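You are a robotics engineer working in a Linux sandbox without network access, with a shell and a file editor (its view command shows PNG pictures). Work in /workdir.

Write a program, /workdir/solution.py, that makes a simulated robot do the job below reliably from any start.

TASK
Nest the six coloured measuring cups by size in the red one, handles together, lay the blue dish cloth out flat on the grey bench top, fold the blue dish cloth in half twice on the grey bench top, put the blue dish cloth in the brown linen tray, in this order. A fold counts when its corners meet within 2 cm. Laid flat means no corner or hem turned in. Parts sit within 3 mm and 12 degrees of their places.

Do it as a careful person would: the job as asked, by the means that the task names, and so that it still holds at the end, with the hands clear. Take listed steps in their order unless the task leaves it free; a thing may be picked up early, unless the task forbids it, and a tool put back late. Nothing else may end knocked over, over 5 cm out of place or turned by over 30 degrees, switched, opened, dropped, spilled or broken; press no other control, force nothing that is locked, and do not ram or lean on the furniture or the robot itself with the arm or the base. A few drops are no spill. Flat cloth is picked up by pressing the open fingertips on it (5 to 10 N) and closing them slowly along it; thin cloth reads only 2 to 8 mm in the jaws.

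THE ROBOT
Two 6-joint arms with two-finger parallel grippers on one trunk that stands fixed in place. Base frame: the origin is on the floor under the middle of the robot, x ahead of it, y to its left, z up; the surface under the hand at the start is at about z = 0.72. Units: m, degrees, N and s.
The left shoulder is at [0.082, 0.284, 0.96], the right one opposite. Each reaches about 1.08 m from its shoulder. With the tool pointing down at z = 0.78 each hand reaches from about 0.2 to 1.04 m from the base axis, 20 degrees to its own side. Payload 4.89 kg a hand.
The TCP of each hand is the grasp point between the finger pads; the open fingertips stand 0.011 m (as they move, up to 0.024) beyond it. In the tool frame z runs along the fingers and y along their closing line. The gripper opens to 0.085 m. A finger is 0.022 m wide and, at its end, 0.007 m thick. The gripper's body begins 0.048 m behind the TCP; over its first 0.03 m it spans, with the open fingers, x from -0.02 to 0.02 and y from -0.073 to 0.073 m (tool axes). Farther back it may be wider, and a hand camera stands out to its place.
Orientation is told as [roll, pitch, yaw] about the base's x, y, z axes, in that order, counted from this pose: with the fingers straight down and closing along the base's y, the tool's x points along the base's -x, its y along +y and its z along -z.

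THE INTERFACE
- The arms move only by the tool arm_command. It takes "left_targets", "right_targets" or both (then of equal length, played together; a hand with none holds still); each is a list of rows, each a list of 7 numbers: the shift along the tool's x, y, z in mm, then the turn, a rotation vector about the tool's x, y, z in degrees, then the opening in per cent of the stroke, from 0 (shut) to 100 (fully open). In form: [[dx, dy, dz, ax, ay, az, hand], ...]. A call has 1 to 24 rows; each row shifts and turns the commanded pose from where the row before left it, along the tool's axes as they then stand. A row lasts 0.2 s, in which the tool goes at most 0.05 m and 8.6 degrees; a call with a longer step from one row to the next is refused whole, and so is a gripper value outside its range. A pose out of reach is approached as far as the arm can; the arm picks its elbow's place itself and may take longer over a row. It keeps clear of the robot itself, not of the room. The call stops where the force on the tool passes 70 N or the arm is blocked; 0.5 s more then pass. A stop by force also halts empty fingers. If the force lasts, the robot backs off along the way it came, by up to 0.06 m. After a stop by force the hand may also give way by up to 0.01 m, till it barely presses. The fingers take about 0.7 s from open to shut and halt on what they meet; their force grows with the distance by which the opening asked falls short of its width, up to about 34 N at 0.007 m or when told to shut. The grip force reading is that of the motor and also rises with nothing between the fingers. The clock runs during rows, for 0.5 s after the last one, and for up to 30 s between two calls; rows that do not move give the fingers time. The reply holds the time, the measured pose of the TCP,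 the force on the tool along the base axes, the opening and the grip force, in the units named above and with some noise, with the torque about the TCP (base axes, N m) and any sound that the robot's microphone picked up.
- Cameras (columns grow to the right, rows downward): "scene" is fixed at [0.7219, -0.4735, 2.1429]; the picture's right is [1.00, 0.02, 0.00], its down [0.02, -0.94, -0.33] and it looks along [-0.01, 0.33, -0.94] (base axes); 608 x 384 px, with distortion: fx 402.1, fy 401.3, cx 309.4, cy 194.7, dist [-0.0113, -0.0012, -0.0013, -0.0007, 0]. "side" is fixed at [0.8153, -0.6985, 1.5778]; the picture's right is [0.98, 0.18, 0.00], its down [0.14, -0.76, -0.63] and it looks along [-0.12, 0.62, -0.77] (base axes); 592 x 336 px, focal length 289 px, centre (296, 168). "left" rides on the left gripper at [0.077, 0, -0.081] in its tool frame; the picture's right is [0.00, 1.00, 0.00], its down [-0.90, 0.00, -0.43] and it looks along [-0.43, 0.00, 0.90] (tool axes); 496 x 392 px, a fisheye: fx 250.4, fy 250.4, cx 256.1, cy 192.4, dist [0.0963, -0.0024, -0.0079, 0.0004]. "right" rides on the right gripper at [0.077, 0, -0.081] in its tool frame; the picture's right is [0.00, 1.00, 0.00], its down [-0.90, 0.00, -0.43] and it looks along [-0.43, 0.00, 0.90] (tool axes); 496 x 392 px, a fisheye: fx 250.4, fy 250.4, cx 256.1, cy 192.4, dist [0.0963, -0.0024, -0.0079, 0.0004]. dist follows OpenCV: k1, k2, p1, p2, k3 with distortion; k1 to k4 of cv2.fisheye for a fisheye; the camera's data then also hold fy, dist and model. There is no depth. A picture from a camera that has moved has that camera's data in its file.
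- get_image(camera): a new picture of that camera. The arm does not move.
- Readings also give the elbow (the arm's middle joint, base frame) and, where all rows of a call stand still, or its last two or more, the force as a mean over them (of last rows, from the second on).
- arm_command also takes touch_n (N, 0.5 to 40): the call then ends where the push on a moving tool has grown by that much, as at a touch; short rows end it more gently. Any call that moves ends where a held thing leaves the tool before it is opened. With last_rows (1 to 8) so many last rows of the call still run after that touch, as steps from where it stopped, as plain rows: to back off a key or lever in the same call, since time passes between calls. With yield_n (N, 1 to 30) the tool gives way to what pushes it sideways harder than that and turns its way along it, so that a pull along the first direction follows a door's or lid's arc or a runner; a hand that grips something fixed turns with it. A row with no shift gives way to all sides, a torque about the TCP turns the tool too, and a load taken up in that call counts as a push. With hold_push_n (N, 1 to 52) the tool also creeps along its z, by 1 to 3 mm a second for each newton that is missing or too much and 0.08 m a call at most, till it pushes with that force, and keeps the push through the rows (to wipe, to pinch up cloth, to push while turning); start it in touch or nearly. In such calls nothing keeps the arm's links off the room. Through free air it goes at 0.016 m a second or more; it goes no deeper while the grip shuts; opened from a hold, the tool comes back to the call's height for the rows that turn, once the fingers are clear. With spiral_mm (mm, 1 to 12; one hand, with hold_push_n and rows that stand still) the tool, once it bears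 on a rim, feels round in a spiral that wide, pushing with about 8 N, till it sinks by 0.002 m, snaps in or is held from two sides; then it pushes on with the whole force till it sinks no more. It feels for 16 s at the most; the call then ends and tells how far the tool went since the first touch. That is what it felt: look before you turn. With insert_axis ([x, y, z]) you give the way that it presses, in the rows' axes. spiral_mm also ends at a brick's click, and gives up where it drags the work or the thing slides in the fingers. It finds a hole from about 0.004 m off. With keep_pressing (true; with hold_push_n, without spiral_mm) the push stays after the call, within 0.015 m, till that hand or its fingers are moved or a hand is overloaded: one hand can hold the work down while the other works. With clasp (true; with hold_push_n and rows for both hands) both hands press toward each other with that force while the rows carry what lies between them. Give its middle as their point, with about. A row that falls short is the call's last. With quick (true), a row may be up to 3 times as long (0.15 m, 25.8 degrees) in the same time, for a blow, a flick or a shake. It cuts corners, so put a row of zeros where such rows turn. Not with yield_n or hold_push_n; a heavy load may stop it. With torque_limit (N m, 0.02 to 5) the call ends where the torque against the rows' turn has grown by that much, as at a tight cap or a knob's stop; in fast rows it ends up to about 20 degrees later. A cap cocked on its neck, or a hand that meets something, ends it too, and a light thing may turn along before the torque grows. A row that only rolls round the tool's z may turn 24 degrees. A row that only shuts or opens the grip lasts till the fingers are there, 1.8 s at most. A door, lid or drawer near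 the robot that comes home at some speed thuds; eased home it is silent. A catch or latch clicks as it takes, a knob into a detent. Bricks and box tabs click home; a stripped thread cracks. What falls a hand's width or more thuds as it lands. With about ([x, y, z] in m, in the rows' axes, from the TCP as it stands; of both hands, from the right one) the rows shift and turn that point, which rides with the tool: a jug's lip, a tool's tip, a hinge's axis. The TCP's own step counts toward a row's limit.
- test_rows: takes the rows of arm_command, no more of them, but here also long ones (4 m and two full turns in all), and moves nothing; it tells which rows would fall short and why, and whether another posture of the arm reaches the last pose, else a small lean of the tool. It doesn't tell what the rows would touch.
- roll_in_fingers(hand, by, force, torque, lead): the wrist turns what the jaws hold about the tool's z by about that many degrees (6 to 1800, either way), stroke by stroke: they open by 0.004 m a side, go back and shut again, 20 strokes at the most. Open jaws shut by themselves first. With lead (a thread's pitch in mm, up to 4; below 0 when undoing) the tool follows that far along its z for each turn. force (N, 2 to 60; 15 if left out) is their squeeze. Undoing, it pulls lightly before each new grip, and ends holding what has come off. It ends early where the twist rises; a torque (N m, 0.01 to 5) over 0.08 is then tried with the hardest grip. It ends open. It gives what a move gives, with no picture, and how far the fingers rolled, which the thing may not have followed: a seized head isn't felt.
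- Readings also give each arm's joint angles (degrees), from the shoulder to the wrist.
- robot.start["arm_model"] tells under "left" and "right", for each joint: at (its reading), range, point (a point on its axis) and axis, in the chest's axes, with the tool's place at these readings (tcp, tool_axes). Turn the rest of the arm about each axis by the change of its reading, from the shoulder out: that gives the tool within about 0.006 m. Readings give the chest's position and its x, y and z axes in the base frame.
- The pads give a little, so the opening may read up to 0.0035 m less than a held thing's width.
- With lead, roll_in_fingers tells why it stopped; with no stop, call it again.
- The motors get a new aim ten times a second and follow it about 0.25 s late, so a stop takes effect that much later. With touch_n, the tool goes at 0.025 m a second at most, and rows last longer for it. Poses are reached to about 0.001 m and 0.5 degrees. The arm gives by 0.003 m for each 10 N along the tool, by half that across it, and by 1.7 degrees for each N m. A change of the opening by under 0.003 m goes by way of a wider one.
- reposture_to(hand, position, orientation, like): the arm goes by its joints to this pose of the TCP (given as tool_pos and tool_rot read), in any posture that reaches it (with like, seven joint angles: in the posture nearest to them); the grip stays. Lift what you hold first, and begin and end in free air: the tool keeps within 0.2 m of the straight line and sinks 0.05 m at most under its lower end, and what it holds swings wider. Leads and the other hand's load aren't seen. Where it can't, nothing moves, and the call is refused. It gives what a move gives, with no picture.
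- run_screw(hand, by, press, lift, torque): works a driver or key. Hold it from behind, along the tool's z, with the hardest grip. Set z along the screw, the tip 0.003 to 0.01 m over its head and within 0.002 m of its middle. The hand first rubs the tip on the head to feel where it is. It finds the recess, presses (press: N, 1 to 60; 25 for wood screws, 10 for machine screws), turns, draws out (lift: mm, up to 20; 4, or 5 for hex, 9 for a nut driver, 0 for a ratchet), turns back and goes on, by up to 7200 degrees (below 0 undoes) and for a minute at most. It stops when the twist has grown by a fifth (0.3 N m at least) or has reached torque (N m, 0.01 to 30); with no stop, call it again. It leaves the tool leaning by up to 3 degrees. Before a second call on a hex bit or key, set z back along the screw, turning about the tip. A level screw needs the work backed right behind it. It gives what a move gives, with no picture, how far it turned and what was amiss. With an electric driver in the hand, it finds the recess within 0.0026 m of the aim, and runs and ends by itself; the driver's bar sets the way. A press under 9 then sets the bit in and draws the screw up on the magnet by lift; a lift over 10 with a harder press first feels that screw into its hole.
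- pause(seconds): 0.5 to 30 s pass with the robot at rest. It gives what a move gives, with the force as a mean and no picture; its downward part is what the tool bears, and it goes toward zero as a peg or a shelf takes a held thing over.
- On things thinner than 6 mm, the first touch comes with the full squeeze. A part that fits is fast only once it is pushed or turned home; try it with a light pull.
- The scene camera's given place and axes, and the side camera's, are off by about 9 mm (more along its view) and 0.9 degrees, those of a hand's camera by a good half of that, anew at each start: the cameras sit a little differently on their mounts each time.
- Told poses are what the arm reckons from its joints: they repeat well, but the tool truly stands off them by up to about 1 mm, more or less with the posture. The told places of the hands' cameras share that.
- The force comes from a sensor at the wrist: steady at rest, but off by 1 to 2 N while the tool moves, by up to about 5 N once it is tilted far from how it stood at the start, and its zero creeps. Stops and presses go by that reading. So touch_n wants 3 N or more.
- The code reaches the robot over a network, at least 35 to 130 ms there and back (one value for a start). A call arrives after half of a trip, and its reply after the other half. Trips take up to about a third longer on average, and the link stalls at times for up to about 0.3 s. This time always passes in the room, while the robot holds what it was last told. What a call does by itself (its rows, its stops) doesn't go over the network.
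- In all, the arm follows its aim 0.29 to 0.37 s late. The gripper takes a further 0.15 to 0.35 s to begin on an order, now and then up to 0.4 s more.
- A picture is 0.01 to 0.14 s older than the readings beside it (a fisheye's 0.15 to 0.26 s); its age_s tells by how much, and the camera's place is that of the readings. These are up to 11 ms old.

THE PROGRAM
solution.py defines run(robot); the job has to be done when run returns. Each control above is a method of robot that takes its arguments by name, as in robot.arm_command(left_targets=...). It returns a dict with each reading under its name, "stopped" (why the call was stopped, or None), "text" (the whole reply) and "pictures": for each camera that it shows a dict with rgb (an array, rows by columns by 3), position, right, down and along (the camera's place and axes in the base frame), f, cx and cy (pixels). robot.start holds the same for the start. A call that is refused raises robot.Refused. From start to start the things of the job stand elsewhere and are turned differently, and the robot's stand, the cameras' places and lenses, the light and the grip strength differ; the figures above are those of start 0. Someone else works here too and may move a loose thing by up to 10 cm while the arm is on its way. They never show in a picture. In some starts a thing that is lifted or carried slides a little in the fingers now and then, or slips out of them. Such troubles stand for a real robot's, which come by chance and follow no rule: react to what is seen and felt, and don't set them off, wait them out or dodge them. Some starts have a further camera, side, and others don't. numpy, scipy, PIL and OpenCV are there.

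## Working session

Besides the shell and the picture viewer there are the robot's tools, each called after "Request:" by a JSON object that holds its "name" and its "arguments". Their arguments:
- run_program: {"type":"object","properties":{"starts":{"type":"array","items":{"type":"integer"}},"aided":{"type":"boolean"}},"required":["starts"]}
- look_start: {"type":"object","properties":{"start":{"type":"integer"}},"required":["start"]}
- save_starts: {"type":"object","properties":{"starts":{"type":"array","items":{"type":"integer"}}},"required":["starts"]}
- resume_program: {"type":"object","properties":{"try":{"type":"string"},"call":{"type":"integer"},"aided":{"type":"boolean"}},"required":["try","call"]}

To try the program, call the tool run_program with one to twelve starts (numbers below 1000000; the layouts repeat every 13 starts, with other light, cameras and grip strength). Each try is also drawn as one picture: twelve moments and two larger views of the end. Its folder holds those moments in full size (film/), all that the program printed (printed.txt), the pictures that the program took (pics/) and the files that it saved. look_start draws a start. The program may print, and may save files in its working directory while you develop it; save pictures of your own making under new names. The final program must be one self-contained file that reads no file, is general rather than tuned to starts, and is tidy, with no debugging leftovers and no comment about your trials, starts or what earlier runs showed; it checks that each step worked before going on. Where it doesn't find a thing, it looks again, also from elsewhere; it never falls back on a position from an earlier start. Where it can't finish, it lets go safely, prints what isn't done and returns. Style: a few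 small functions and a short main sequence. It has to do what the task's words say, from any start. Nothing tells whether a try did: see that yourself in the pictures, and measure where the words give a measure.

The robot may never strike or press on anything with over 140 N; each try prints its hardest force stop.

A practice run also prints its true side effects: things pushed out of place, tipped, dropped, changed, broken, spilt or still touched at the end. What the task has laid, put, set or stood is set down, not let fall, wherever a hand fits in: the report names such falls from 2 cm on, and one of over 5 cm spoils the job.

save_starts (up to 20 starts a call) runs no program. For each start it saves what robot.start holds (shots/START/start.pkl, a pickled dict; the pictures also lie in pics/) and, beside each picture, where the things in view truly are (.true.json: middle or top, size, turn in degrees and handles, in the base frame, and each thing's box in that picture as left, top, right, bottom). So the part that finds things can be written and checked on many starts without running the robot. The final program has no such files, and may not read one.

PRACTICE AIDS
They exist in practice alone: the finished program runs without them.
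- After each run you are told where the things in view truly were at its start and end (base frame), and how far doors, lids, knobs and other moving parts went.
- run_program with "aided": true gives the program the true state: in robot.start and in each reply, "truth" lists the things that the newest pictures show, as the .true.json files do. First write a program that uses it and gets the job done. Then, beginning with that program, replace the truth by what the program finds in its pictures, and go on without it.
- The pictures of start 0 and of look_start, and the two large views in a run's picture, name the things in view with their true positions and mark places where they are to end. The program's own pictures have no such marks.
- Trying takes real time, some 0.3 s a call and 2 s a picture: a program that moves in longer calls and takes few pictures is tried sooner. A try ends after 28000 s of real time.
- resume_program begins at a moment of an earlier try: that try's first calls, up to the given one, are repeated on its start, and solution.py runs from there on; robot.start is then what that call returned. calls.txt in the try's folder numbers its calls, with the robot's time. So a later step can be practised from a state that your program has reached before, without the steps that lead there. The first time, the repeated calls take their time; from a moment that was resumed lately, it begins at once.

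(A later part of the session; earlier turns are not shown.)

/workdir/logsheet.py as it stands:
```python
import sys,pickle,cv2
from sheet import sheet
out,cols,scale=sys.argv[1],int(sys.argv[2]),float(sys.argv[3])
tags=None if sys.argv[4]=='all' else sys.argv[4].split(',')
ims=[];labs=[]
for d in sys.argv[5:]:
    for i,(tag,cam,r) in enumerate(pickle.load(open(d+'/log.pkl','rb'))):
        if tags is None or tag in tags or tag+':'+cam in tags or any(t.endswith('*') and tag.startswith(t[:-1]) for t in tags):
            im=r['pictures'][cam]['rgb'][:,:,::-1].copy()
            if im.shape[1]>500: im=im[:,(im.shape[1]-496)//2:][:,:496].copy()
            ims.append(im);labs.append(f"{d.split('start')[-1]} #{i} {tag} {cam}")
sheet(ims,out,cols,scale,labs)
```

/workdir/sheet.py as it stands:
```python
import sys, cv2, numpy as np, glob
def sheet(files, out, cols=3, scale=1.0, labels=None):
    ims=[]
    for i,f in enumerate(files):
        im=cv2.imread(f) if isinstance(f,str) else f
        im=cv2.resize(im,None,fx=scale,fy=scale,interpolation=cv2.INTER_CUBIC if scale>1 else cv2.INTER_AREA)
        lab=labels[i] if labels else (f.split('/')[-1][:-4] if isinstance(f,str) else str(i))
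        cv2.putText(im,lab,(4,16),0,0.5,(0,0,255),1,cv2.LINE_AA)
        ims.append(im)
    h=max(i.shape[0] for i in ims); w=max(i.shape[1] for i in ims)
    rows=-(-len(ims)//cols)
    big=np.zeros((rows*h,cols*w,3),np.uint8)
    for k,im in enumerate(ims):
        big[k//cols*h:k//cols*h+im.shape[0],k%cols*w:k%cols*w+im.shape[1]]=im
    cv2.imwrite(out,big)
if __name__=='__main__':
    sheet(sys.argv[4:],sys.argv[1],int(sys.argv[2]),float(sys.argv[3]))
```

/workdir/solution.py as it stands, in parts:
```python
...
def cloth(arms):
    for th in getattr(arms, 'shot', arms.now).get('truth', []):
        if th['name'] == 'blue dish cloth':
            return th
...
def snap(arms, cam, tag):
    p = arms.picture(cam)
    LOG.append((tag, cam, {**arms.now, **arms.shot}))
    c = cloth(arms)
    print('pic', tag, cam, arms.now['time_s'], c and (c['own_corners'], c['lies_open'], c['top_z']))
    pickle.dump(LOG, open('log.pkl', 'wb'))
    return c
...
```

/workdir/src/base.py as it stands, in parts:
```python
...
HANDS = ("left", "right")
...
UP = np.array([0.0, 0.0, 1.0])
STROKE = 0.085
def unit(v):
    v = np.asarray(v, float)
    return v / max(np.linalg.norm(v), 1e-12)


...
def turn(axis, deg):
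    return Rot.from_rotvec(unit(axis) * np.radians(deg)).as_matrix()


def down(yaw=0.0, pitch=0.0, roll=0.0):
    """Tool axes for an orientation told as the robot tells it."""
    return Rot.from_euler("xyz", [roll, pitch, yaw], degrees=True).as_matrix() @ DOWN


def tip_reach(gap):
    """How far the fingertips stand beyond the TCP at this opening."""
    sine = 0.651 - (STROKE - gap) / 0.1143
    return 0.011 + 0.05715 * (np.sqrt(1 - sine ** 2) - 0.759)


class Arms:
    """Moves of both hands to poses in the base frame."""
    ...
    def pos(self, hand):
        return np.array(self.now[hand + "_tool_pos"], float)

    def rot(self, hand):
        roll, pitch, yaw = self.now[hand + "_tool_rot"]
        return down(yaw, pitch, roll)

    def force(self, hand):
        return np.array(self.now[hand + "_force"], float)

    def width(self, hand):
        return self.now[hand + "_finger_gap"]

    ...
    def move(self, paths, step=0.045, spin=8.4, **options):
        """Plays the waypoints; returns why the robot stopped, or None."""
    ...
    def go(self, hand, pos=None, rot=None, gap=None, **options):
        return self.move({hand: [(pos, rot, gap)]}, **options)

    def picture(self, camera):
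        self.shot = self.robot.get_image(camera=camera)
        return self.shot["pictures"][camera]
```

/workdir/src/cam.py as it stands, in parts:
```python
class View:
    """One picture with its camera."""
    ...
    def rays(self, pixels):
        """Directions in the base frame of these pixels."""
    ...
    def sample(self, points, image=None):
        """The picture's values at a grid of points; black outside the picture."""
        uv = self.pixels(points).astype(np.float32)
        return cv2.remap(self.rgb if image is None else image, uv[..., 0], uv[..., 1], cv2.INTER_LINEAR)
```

View /workdir/view/a.png

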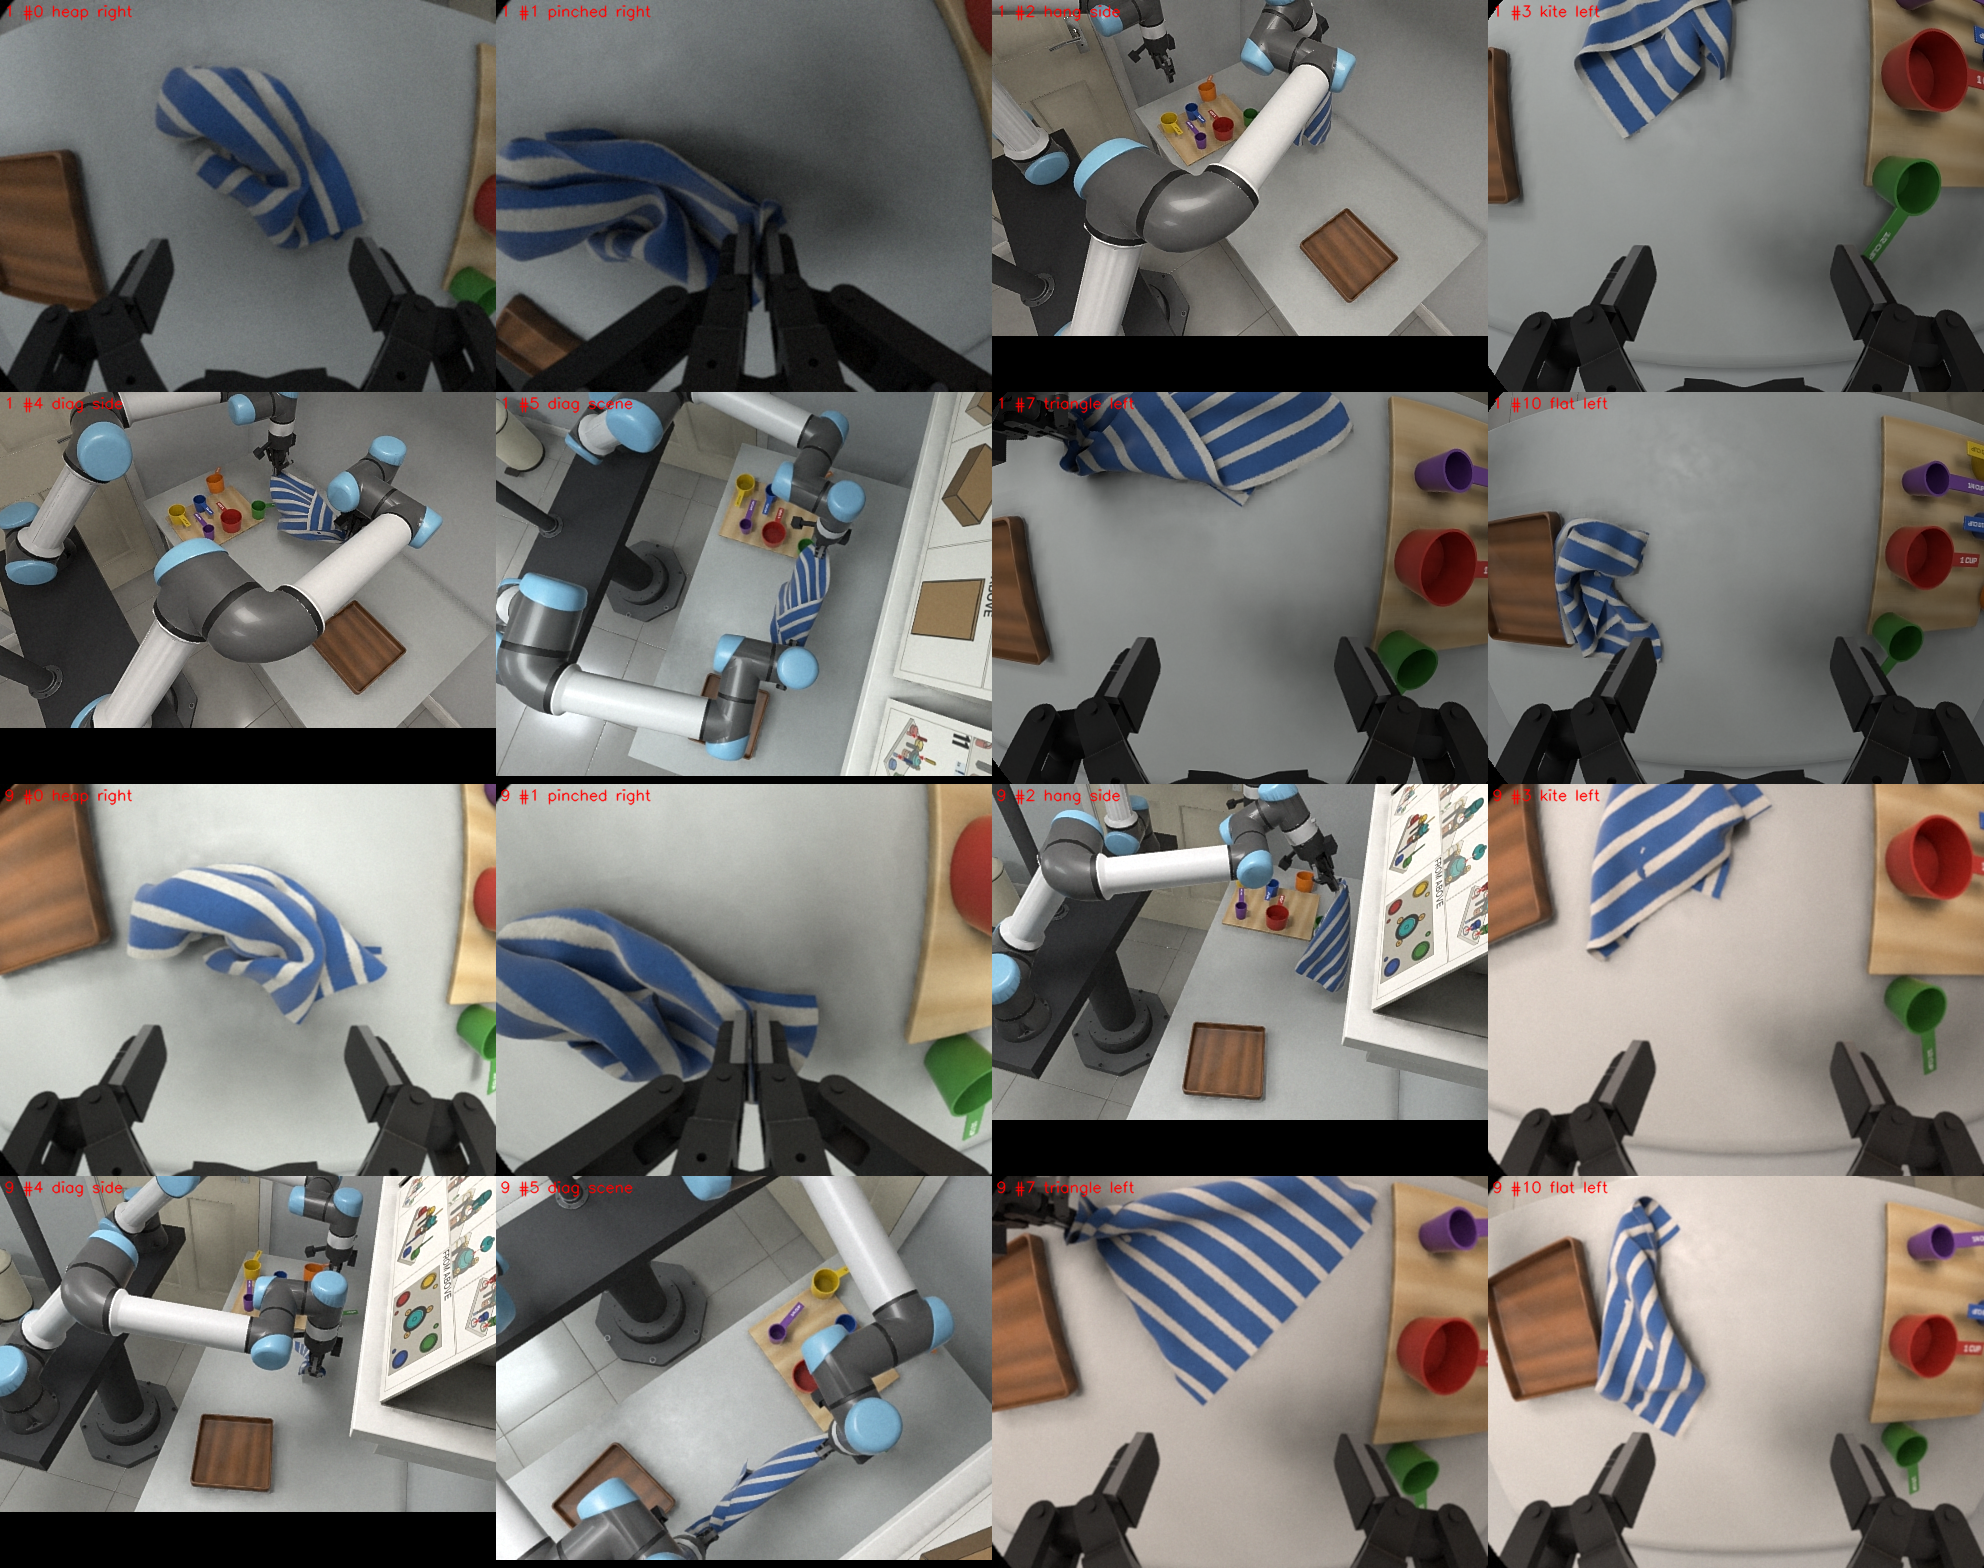

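View /workdir/view/b.png

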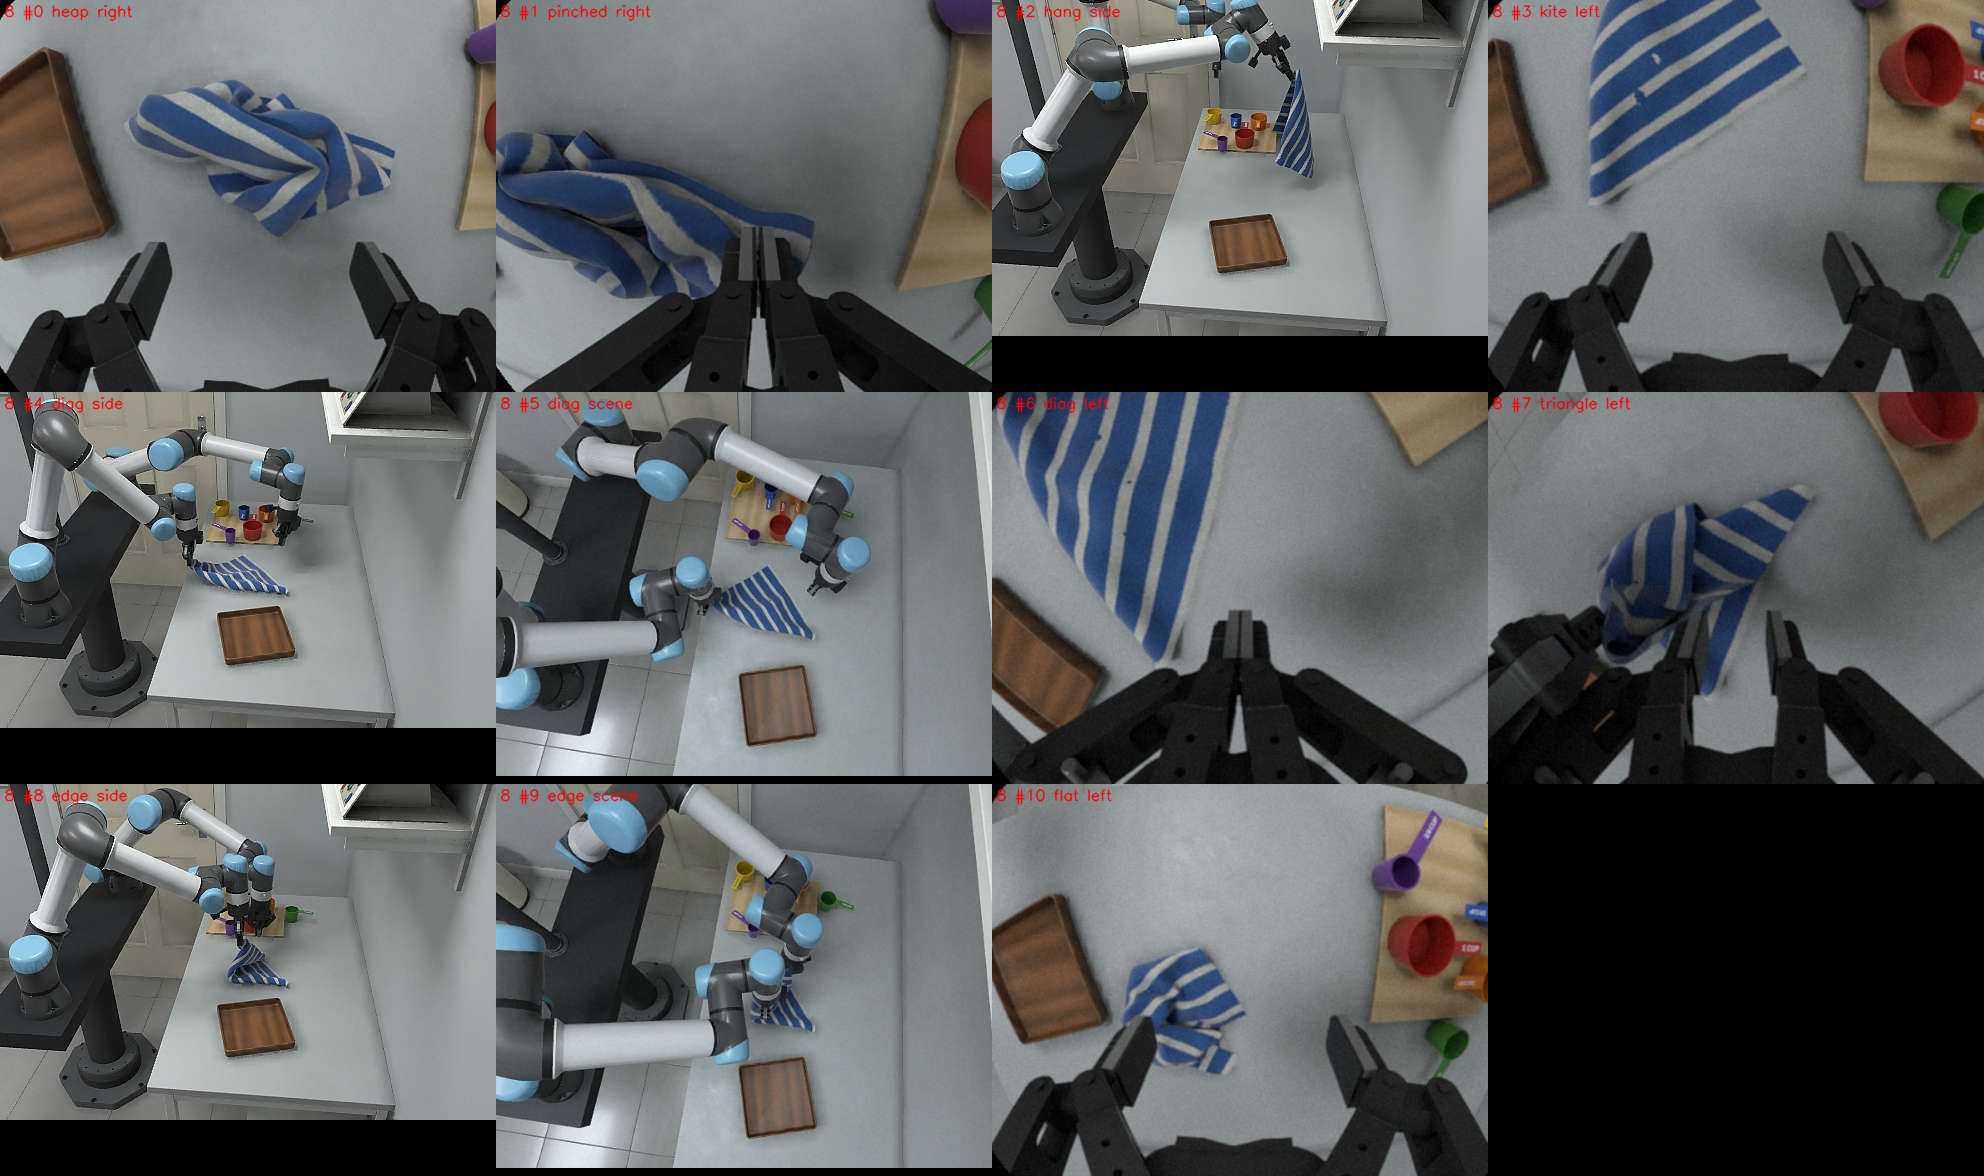

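```bash
cd /workdir; cat runs/004_start8/calls.txt | sed -n 8,20p | tr '\n' ';'; cat src/base.py src/cam.py > lib0.py; python3 - <<'EOF'
import pickle, numpy as np
from lib0 import *
L=pickle.load(open('runs/004_start8/log.pkl','rb'))
for i in (3,4,7,8):
    r=L[i][2]
    print(L[i][0],{k:r[k] for k in r if k.startswith(('left','right')) and ('pos' in k or 'rot' in k or 'angles' in k or 'elbow' in k or k.endswith('_force'))})
# cabinet corner
def ray(d,i,px):
    p=pickle.load(open(d+'/log.pkl','rb'))[i][2]['pictures']['side']; v=View(p); return v.pos, v.rays(np.array(px,float))
def tri(rs):
    A=sum(np.eye(3)-np.outer(d,d) for o,d in rs); b=sum((np.eye(3)-np.outer(d,d))@o for o,d in rs)
    x=np.linalg.solve(A,b); return x,[np.linalg.norm(np.cross(x-o,d)) for o,d in rs]
print(tri([ray('runs/004_start8',2,(379,40)),ray('runs/004_start9',2,(399,256))]))
print(ray('runs/004_start8',2,(379,40)),ray('runs/004_start9',2,(399,256)))
EOF
```

```text
8 12.9 s get_image;9 18.6 s arm_command;10 19.6 s arm_command;11 22.8 s arm_command;12 22.9 s get_image;13 24.7 s arm_command;14 28.7 s arm_command;15 29.8 s arm_command;16 31.2 s arm_command;17 32.6 s arm_command;18 34.0 s arm_command;19 35.4 s arm_command;20 36.8 s arm_command;kite {'left_tool_pos': [0.8038, 0.02, 0.9197], 'left_tool_rot': [-0.1, 10.0, -0.1], 'left_force': [-0.8, 0.2, 1.3], 'left_grip_force': 0.1, 'left_joint angles': [18.2, 63.8, 0.0, 22.3, 76.6, 86.8, 17.9], 'left_elbow': [0.42, 0.2938, 1.1479], 'right_tool_pos': [0.4643, -0.0613, 0.7995], 'right_tool_rot': [0.0, 0.1, 0.0], 'right_force': [0.3, 0.1, 0.3], 'right_grip_force': 38.8, 'right_joint angles': [27.2, 24.7, 0.0, 116.4, 140.9, 90.0, 27.2], 'right_elbow': [0.214, -0.3329, 1.346]}
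diag {'left_tool_pos': [0.803, -0.018, 0.8676], 'left_tool_rot': [-2.1, 6.3, -36.0], 'left_force': [-0.4, -0.1, 0.6], 'left_grip_force': 31.0, 'left_joint angles': [21.5, 66.0, 0.0, 25.9, 85.4, 89.6, -14.5], 'left_elbow': [0.4189, 0.2709, 1.1329], 'right_tool_pos': [0.4647, -0.1009, 0.8125], 'right_tool_rot': [0.0, 0.1, 0.0], 'right_force': [0.0, 0.3, 0.1], 'right_grip_force': 38.6, 'right_joint angles': [23.2, 20.6, 0.0, 120.1, 140.5, 90.0, 23.2], 'right_elbow': [0.195, -0.355, 1.358]}
triangle {'left_tool_pos': [0.7161, -0.0196, 0.8977], 'left_tool_rot': [-2.6, 6.9, -35.5], 'left_force': [0.7, 0.4, 1.2], 'left_grip_force': 0.1, 'left_joint angles': [23.7, 50.1, 0.0, 52.0, 94.8, 88.8, -11.7], 'left_elbow': [0.3551, 0.2831, 1.2331], 'right_tool_pos': [0.6671, -0.0969, 0.8861], 'right_tool_rot': [0.4, -0.6, 0.4], 'right_force': [-1.1, -0.6, -0.3], 'right_grip_force': 38.8, 'right_joint angles': [16.7, 32.6, 0.0, 86.5, 119.9, 89.8, 16.3], 'right_elbow': [0.2768, -0.347, 1.3181]}
edge {'left_tool_pos': [0.7125, 0.0141, 0.8478], 'left_tool_rot': [-2.8, 2.2, -72.9], 'left_force': [-0.8, -0.1, 0.4], 'left_grip_force': 31.2, 'left_joint angles': [21.8, 47.1, 0.0, 66.0, 109.6, 90.0, -51.0], 'left_elbow': [0.3462, 0.2981, 1.2491], 'right_tool_pos': [0.6557, -0.1325, 0.8995], 'right_tool_rot': [-4.2, -2.4, 3.7], 'right_force': [0.4, 0.3, -0.1], 'right_grip_force': 39.1, 'right_joint angles': [15.8, 28.8, 0.0, 90.9, 121.2, 94.6, 12.1], 'right_elbow': [0.2549, -0.3578, 1.3321]}
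(array([ 0.86926021, -0.67542174,  1.50874382]), [np.float64(0.003876496427331721), np.float64(0.003876496427331561)])
(array([ 0.7934, -1.4941,  1.7841]), array([ 0.08304302,  0.94446916, -0.31793373])) (array([ 0.8306, -0.8919,  1.8726]), array([ 0.10001   ,  0.50865655, -0.85514123]))
```

```bash
cd /workdir
cat > src/reach.py <<'EOF'


ARM_BASE = {"left": np.array([0.06, 0.42, 0.96]), "right": np.array([0.06, -0.42, 0.96])}
FULL_STRETCH = 0.807                   # shoulder to first wrist joint, elbow still a little bent


def stretch(hand, pos, rot):
    """Distance from the shoulder to the first wrist joint with the tool at this pose."""
    wrist = np.asarray(pos) - 0.242 * rot[:, 2] - ARM_BASE[hand]
    swing = np.arcsin(min(0.134 / np.hypot(*wrist[:2]), 1.0))
    heading = np.arctan2(wrist[1], wrist[0]) + (swing if hand == "left" else -swing)
    ahead = np.array([np.cos(heading), np.sin(heading), 0.0])
    link = unit(np.cross(rot[:, 2], np.cross(UP, ahead)))
    first = wrist - 0.1 * link
    return np.hypot(first @ ahead, first[2])


def leaned(hand, pos, rot, most=60):
    """The orientation nearest to rot, leaned outward as far as the arm needs to reach pos."""
    out = unit((np.asarray(pos) - ARM_BASE[hand]) * [1, 1, 0])
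    for angle in range(0, most + 1, 2):
        tilted = turn(np.cross(out, UP), angle) @ rot
        if stretch(hand, pos, tilted) < FULL_STRETCH:
            break
    return tilted
EOF
cat > src/dbg.py <<'EOF'

import pickle
LOG = []
def say(*a):
    with open('out.txt', 'a') as f:
        print(*[np.round(x, 4).tolist() if isinstance(x, (np.ndarray, float)) else x for x in a], file=f)
def cloth(arms):
    for th in getattr(arms, 'shot', arms.now).get('truth', []):
        if th['name'] == 'blue dish cloth':
            return th
def thing(arms, name):
    for th in arms.robot.start.get('truth', []) + getattr(arms, 'shot', {}).get('truth', []):
        if th['name'] == name:
            return th
def snap(arms, cam, tag):
    p = arms.picture(cam)
    LOG.append((tag, cam, {**arms.now, **arms.shot}))
    c = cloth(arms)
    say('pic', len(LOG) - 1, tag, cam, arms.now['time_s'], c and (c['own_corners'], c['lies_open'], c['top_z']))
    pickle.dump(LOG, open('log.pkl', 'wb'))
    return c
_move = Arms.move
def _checked(self, paths, **k):
    s = _move(self, paths, **k)
    for h, path in paths.items():
        goal = [p for p, _, _ in path if p is not None]
        if 'touch_n' not in k and (s or (goal and np.linalg.norm(goal[-1] - self.pos(h)) > 0.012)):
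            say('!!SHORT', h, self.now['time_s'], np.array(goal[-1] if goal else [0]), self.pos(h), s, self.now['text'][:200].replace('\n', '|'))
    return s
Arms.move = _checked
EOF
cat > src/exp3.py <<'EOF'
TABLE = 0.72
STILL = [(None, None, None)]
def yaw_for(d, prefer=0):
    y = np.degrees(np.arctan2(d[1], d[0])) - 90
    return prefer + (y - prefer + 90) % 180 - 90
def pinch_many(arms, spots, gap=0.04, force=7, n=6):
    z = TABLE + tip_reach(gap)
    arms.move({h: [([xy[0], xy[1], 0.82], down(yaw), gap), ([xy[0], xy[1], z + 0.005], None, None)] for h, (xy, yaw) in spots.items()})
    pc = gap / STROKE * 100
    rows = [[0, 0, 0, 0, 0, 0, pc]] * 2 + [[0, 0, 0, 0, 0, 0, float(v)] for v in np.linspace(pc, 0, n + 1)[1:]] + [[0] * 7]
    for h in spots:
        t = arms.now['time_s']
        arms.now = arms.robot.arm_command(**{h + '_targets': rows}, hold_push_n=force); arms.gap[h] = 0
        say('pinch', h, arms.width(h), arms.pos(h), arms.force(h), arms.now['time_s'] - t, arms.now['stopped'])
    return all(arms.width(h) > 0.0005 for h in spots)
def blue(rgb):
    f = cv2.GaussianBlur(rgb, (0, 0), 0.7).astype(np.float32) + 3
    return (np.log(f[..., 2] / f[..., 0]) > 0.55).astype(np.uint8) * 255
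def exposure(view, k):
    g = np.stack(np.meshgrid(np.arange(-60, 61), np.arange(-60, 61), indexing='ij'), -1) / 1000
    pts = np.dstack([g + k[:2], np.full(g.shape[:2], k[2])])
    m = view.sample(pts, blue(view.rgb))
    m = cv2.morphologyEx(m, cv2.MORPH_CLOSE, cv2.getStructuringElement(cv2.MORPH_ELLIPSE, (23, 23))) > 100
    disc = np.linalg.norm(g, axis=2) < 0.04
    if not (m & disc).any(): return 1, np.array([1., 0, 0])
    return (m & disc).sum() / disc.sum(), unit(np.r_[g[m & disc].mean(0), 0])
def look(arms, hand, at, height, yaw, tag, other=None):
    r = down(yaw) @ turn([0, 1, 0], 8)
    p = np.array([at[0], at[1], TABLE + height]) - r @ [0.077, 0, -0.081]
    arms.move({hand: [(p, leaned(hand, p, r), STROKE)] + STILL * 2, **(other or {})})
    c = snap(arms, hand, tag)
    return c, View(arms.shot['pictures'][hand])
def both_lay(arms, x0, yc, span0, tag):
    xm = 0.86
    P = {h: np.array([xm, yc + s * span0 / 2, 1.08]) for h, s in (('left', 1), ('right', -1))}
    arms.move({h: [(arms.pos(h) + [0, 0, 0.08], None, None), (P[h], leaned(h, P[h], down(0)), None)] + STILL * 3 for h in HANDS}, step=0.035)
    f0 = (np.array(arms.now['right_mean force']) - arms.now['left_mean force'])[1]
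    for i in range(10):
        arms.move({'left': [(arms.pos('left') + [0, 0.005, 0], None, None)] + STILL * 3, 'right': [(arms.pos('right') - [0, 0.005, 0], None, None)] + STILL * 3})
        f = (np.array(arms.now['right_mean force']) - arms.now['left_mean force'])[1]
        say('span', np.linalg.norm(arms.pos('left') - arms.pos('right')), f0, f)
        if f - f0 > 2.0: break
    snap(arms, 'side' if 'side' in arms.robot.start['pictures'] else 'scene', tag + 'hang')
    ys = {'left': arms.pos('left')[1] - 0.003, 'right': arms.pos('right')[1] + 0.003}
    xe = x0 + 0.04
    arms.move({h: [([xm, y, 1.02], None, None), ([xe + 0.10, y, 0.82], down(0), None), ([xe + 0.03, y, 0.765], None, None), ([xe, y, 0.752], None, None)] for h, y in ys.items()}, step=0.03)
    arms.move({h: [(None, None, 0.035)] + STILL for h in HANDS})
    arms.move({h: [([xe, y, 0.85], None, None)] for h, y in ys.items()})
def run(robot):
    t0 = time.time()
    arms = Arms(robot)
    rng = np.random.default_rng(int(robot.start['left_tool_pos'][0] * 1e4))
    c = cloth(arms); b = thing(arms, 'grey bench top')['top']; x0 = b[0] - 0.345
    tr = thing(arms, 'linen tray'); a = np.radians(tr['yaw'])
    yc = (b[1] + 0.1675 + tr['top'][1] + 0.11 * (abs(np.cos(a)) + abs(np.sin(a)))) / 2
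    say('x0', x0, 'yc', yc)
    m = np.array(c['centre'])
    arms.move({'left': [([0.55, 0.25, 1.12], down(0, -60), None)] + STILL * 2, 'right': [([0.55, -0.3, 1.12], down(0, -60), None)]})
    snap(arms, 'left', 'room'); snap(arms, 'right', 'room')
    park = {'left': [([0.55, 0.36, 1.0], down(0), None)], 'right': [([0.5, -0.36, 1.0], down(0), None)]}
    c, v = look(arms, 'left', m, 0.36, 0, 'heap', {'right': park['right']})
    held = 3
    for attempt in range(3):
        oc = np.array(c['own_corners'])
        ex = [exposure(v, k) for k in oc]
        say('exposure', [round(e[0], 2) for e in ex])
        if attempt:
            held = min(range(4), key=lambda i: abs(ex[i][0] - 0.2) + (i == held) * 0.1 + (stretch('right', [*oc[i][:2], 0.8], down()) > 0.8) + (oc[i][2] < 0.715))
        d = ex[held][1]; g = oc[held] + 0.025 * d
        arms.move({'left': park['left']})
        if not pinch_many(arms, {'right': (g, yaw_for(d))}, gap=0.05):
            arms.go('right', arms.pos('right') + [0, 0, 0.1], gap=0.05)
            c, v = look(arms, 'left', c['centre'], 0.4, 0, 'again', {'right': park['right']})
            continue
        yaw = float(rng.choice([0, 90, -90])); say('held', held, 'd', d, 'grip yaw', yaw_for(d), 'hang yaw', yaw)
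        top = np.array([0.84, yc, 1.19]); end = np.array([0.43, yc - 0.03, 0.79])
        arms.move({'right': [(arms.pos('right') + [0, 0, 0.1], None, None), (top, leaned('right', top, down(yaw)), None)] + STILL * 4}, step=0.04)
        snap(arms, 'side' if 'side' in robot.start['pictures'] else 'scene', 'hang')
        arms.move({'right': [(top + [0, 0, -0.05], None, None), ([0.55, yc - 0.02, 0.88], None, None), (end, turn([-0.5, 1, 0], -25) @ down(yaw), None)]}, step=0.03)
        c, v = look(arms, 'left', [0.68, yc + 0.02], 0.38, 90 if False else 0, 'kite')
        oc = np.array(c['own_corners'])
        sides = [(held + 1) % 4, (held + 3) % 4]
        ex = {i: exposure(v, oc[i]) for i in sides}
        say('sides', {i: round(e[0], 2) for i, e in ex.items()}, np.linalg.norm(oc[sides[0]] - oc[sides[1]]))
        i = min(sides, key=lambda i: abs(ex[i][0] - 0.22))
        d = ex[i][1]; g = oc[i] + 0.025 * d
        ok = 0.1 < ex[i][0] < 0.42 and np.linalg.norm(oc[sides[0]] - oc[sides[1]]) > 0.05 and stretch('left', [*g[:2], 0.82], down()) < 0.8 and oc[i][2] < 0.735 and abs(g[1] - yc) < 0.165
        if ok and pinch_many(arms, {'left': (g, yaw_for(d))}, gap=0.04):
            both_lay(arms, x0, yc, 0.21, 'one')
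            c, v = look(arms, 'left', [x0 + 0.2, yc], 0.42, 0, 'lay1', {'right': park['right']})
            if c['lies_open'] > 0.75: break
        else:
            arms.move({'left': [(arms.pos('left') + [0, 0, 0.05], None, None)] + park['left']})
            arms.move({'right': [([x0 + 0.06, yc - 0.05, 0.76], down(yaw), None), (None, None, 0.04)] + STILL + [([x0 + 0.06, yc - 0.05, 0.9], None, None)]})
            c, v = look(arms, 'left', c['centre'], 0.4, 0, 'again', {'right': park['right']})
    if c['lies_open'] > 0.75:
        oc = np.array(c['own_corners'])
        far = sorted(np.argsort(-oc[:, 0])[:2], key=lambda i: -oc[i][1])
        spots = {}
        for h, i in zip(HANDS, far):
            d = exposure(v, oc[i])[1]
            spots[h] = (oc[i] + 0.025 * d, yaw_for(d))
        if pinch_many(arms, spots):
            both_lay(arms, x0, yc, 0.24, 'two')
            c, v = look(arms, 'left', [x0 + 0.2, yc], 0.42, 0, 'lay2', {'right': park['right']})
    print('real', round(time.time() - t0), c['lies_open'])
EOF
cat src/base.py src/cam.py src/reach.py src/dbg.py src/exp3.py > solution.py; cat src/base.py src/cam.py src/reach.py > lib0.py; python3 -c "
from lib0 import *
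print(stretch('left',[0.6866,0.3847,1.0522],down()), np.hypot(0.425+0.392*np.cos(np.radians(82.92)),0.392*np.sin(np.radians(82.92))))
print(stretch('right',[0.7499,-0.0503,1.1661],down()), np.hypot(0.425+0.392*np.cos(np.radians(16.8)),0.392*np.sin(np.radians(16.8))))
print(stretch('left',[0.8038, 0.02, 0.9197],down(0,10)), np.hypot(0.425+0.392*np.cos(np.radians(22.3)),0.392*np.sin(np.radians(22.3))))
print(leaned('right',[0.84,-0.03,1.19],down())[:,2], (down(0)@turn([0,1,0],8))[:,2], down(0,8)[:,2], (turn([-0.5, 1, 0], -25) @ down())[:,2])
"
```

```text
0.6123585900479988 0.6126643393119129
0.8069982544857743 0.8082498726122292
0.8021251979314379 0.8016039409622078
[ 0.30591212  0.15295606 -0.93969262] [-0.1391731   0.         -0.99026807] [-0.1391731   0.         -0.99026807] [ 0.37800126  0.18900063 -0.90630779]
```

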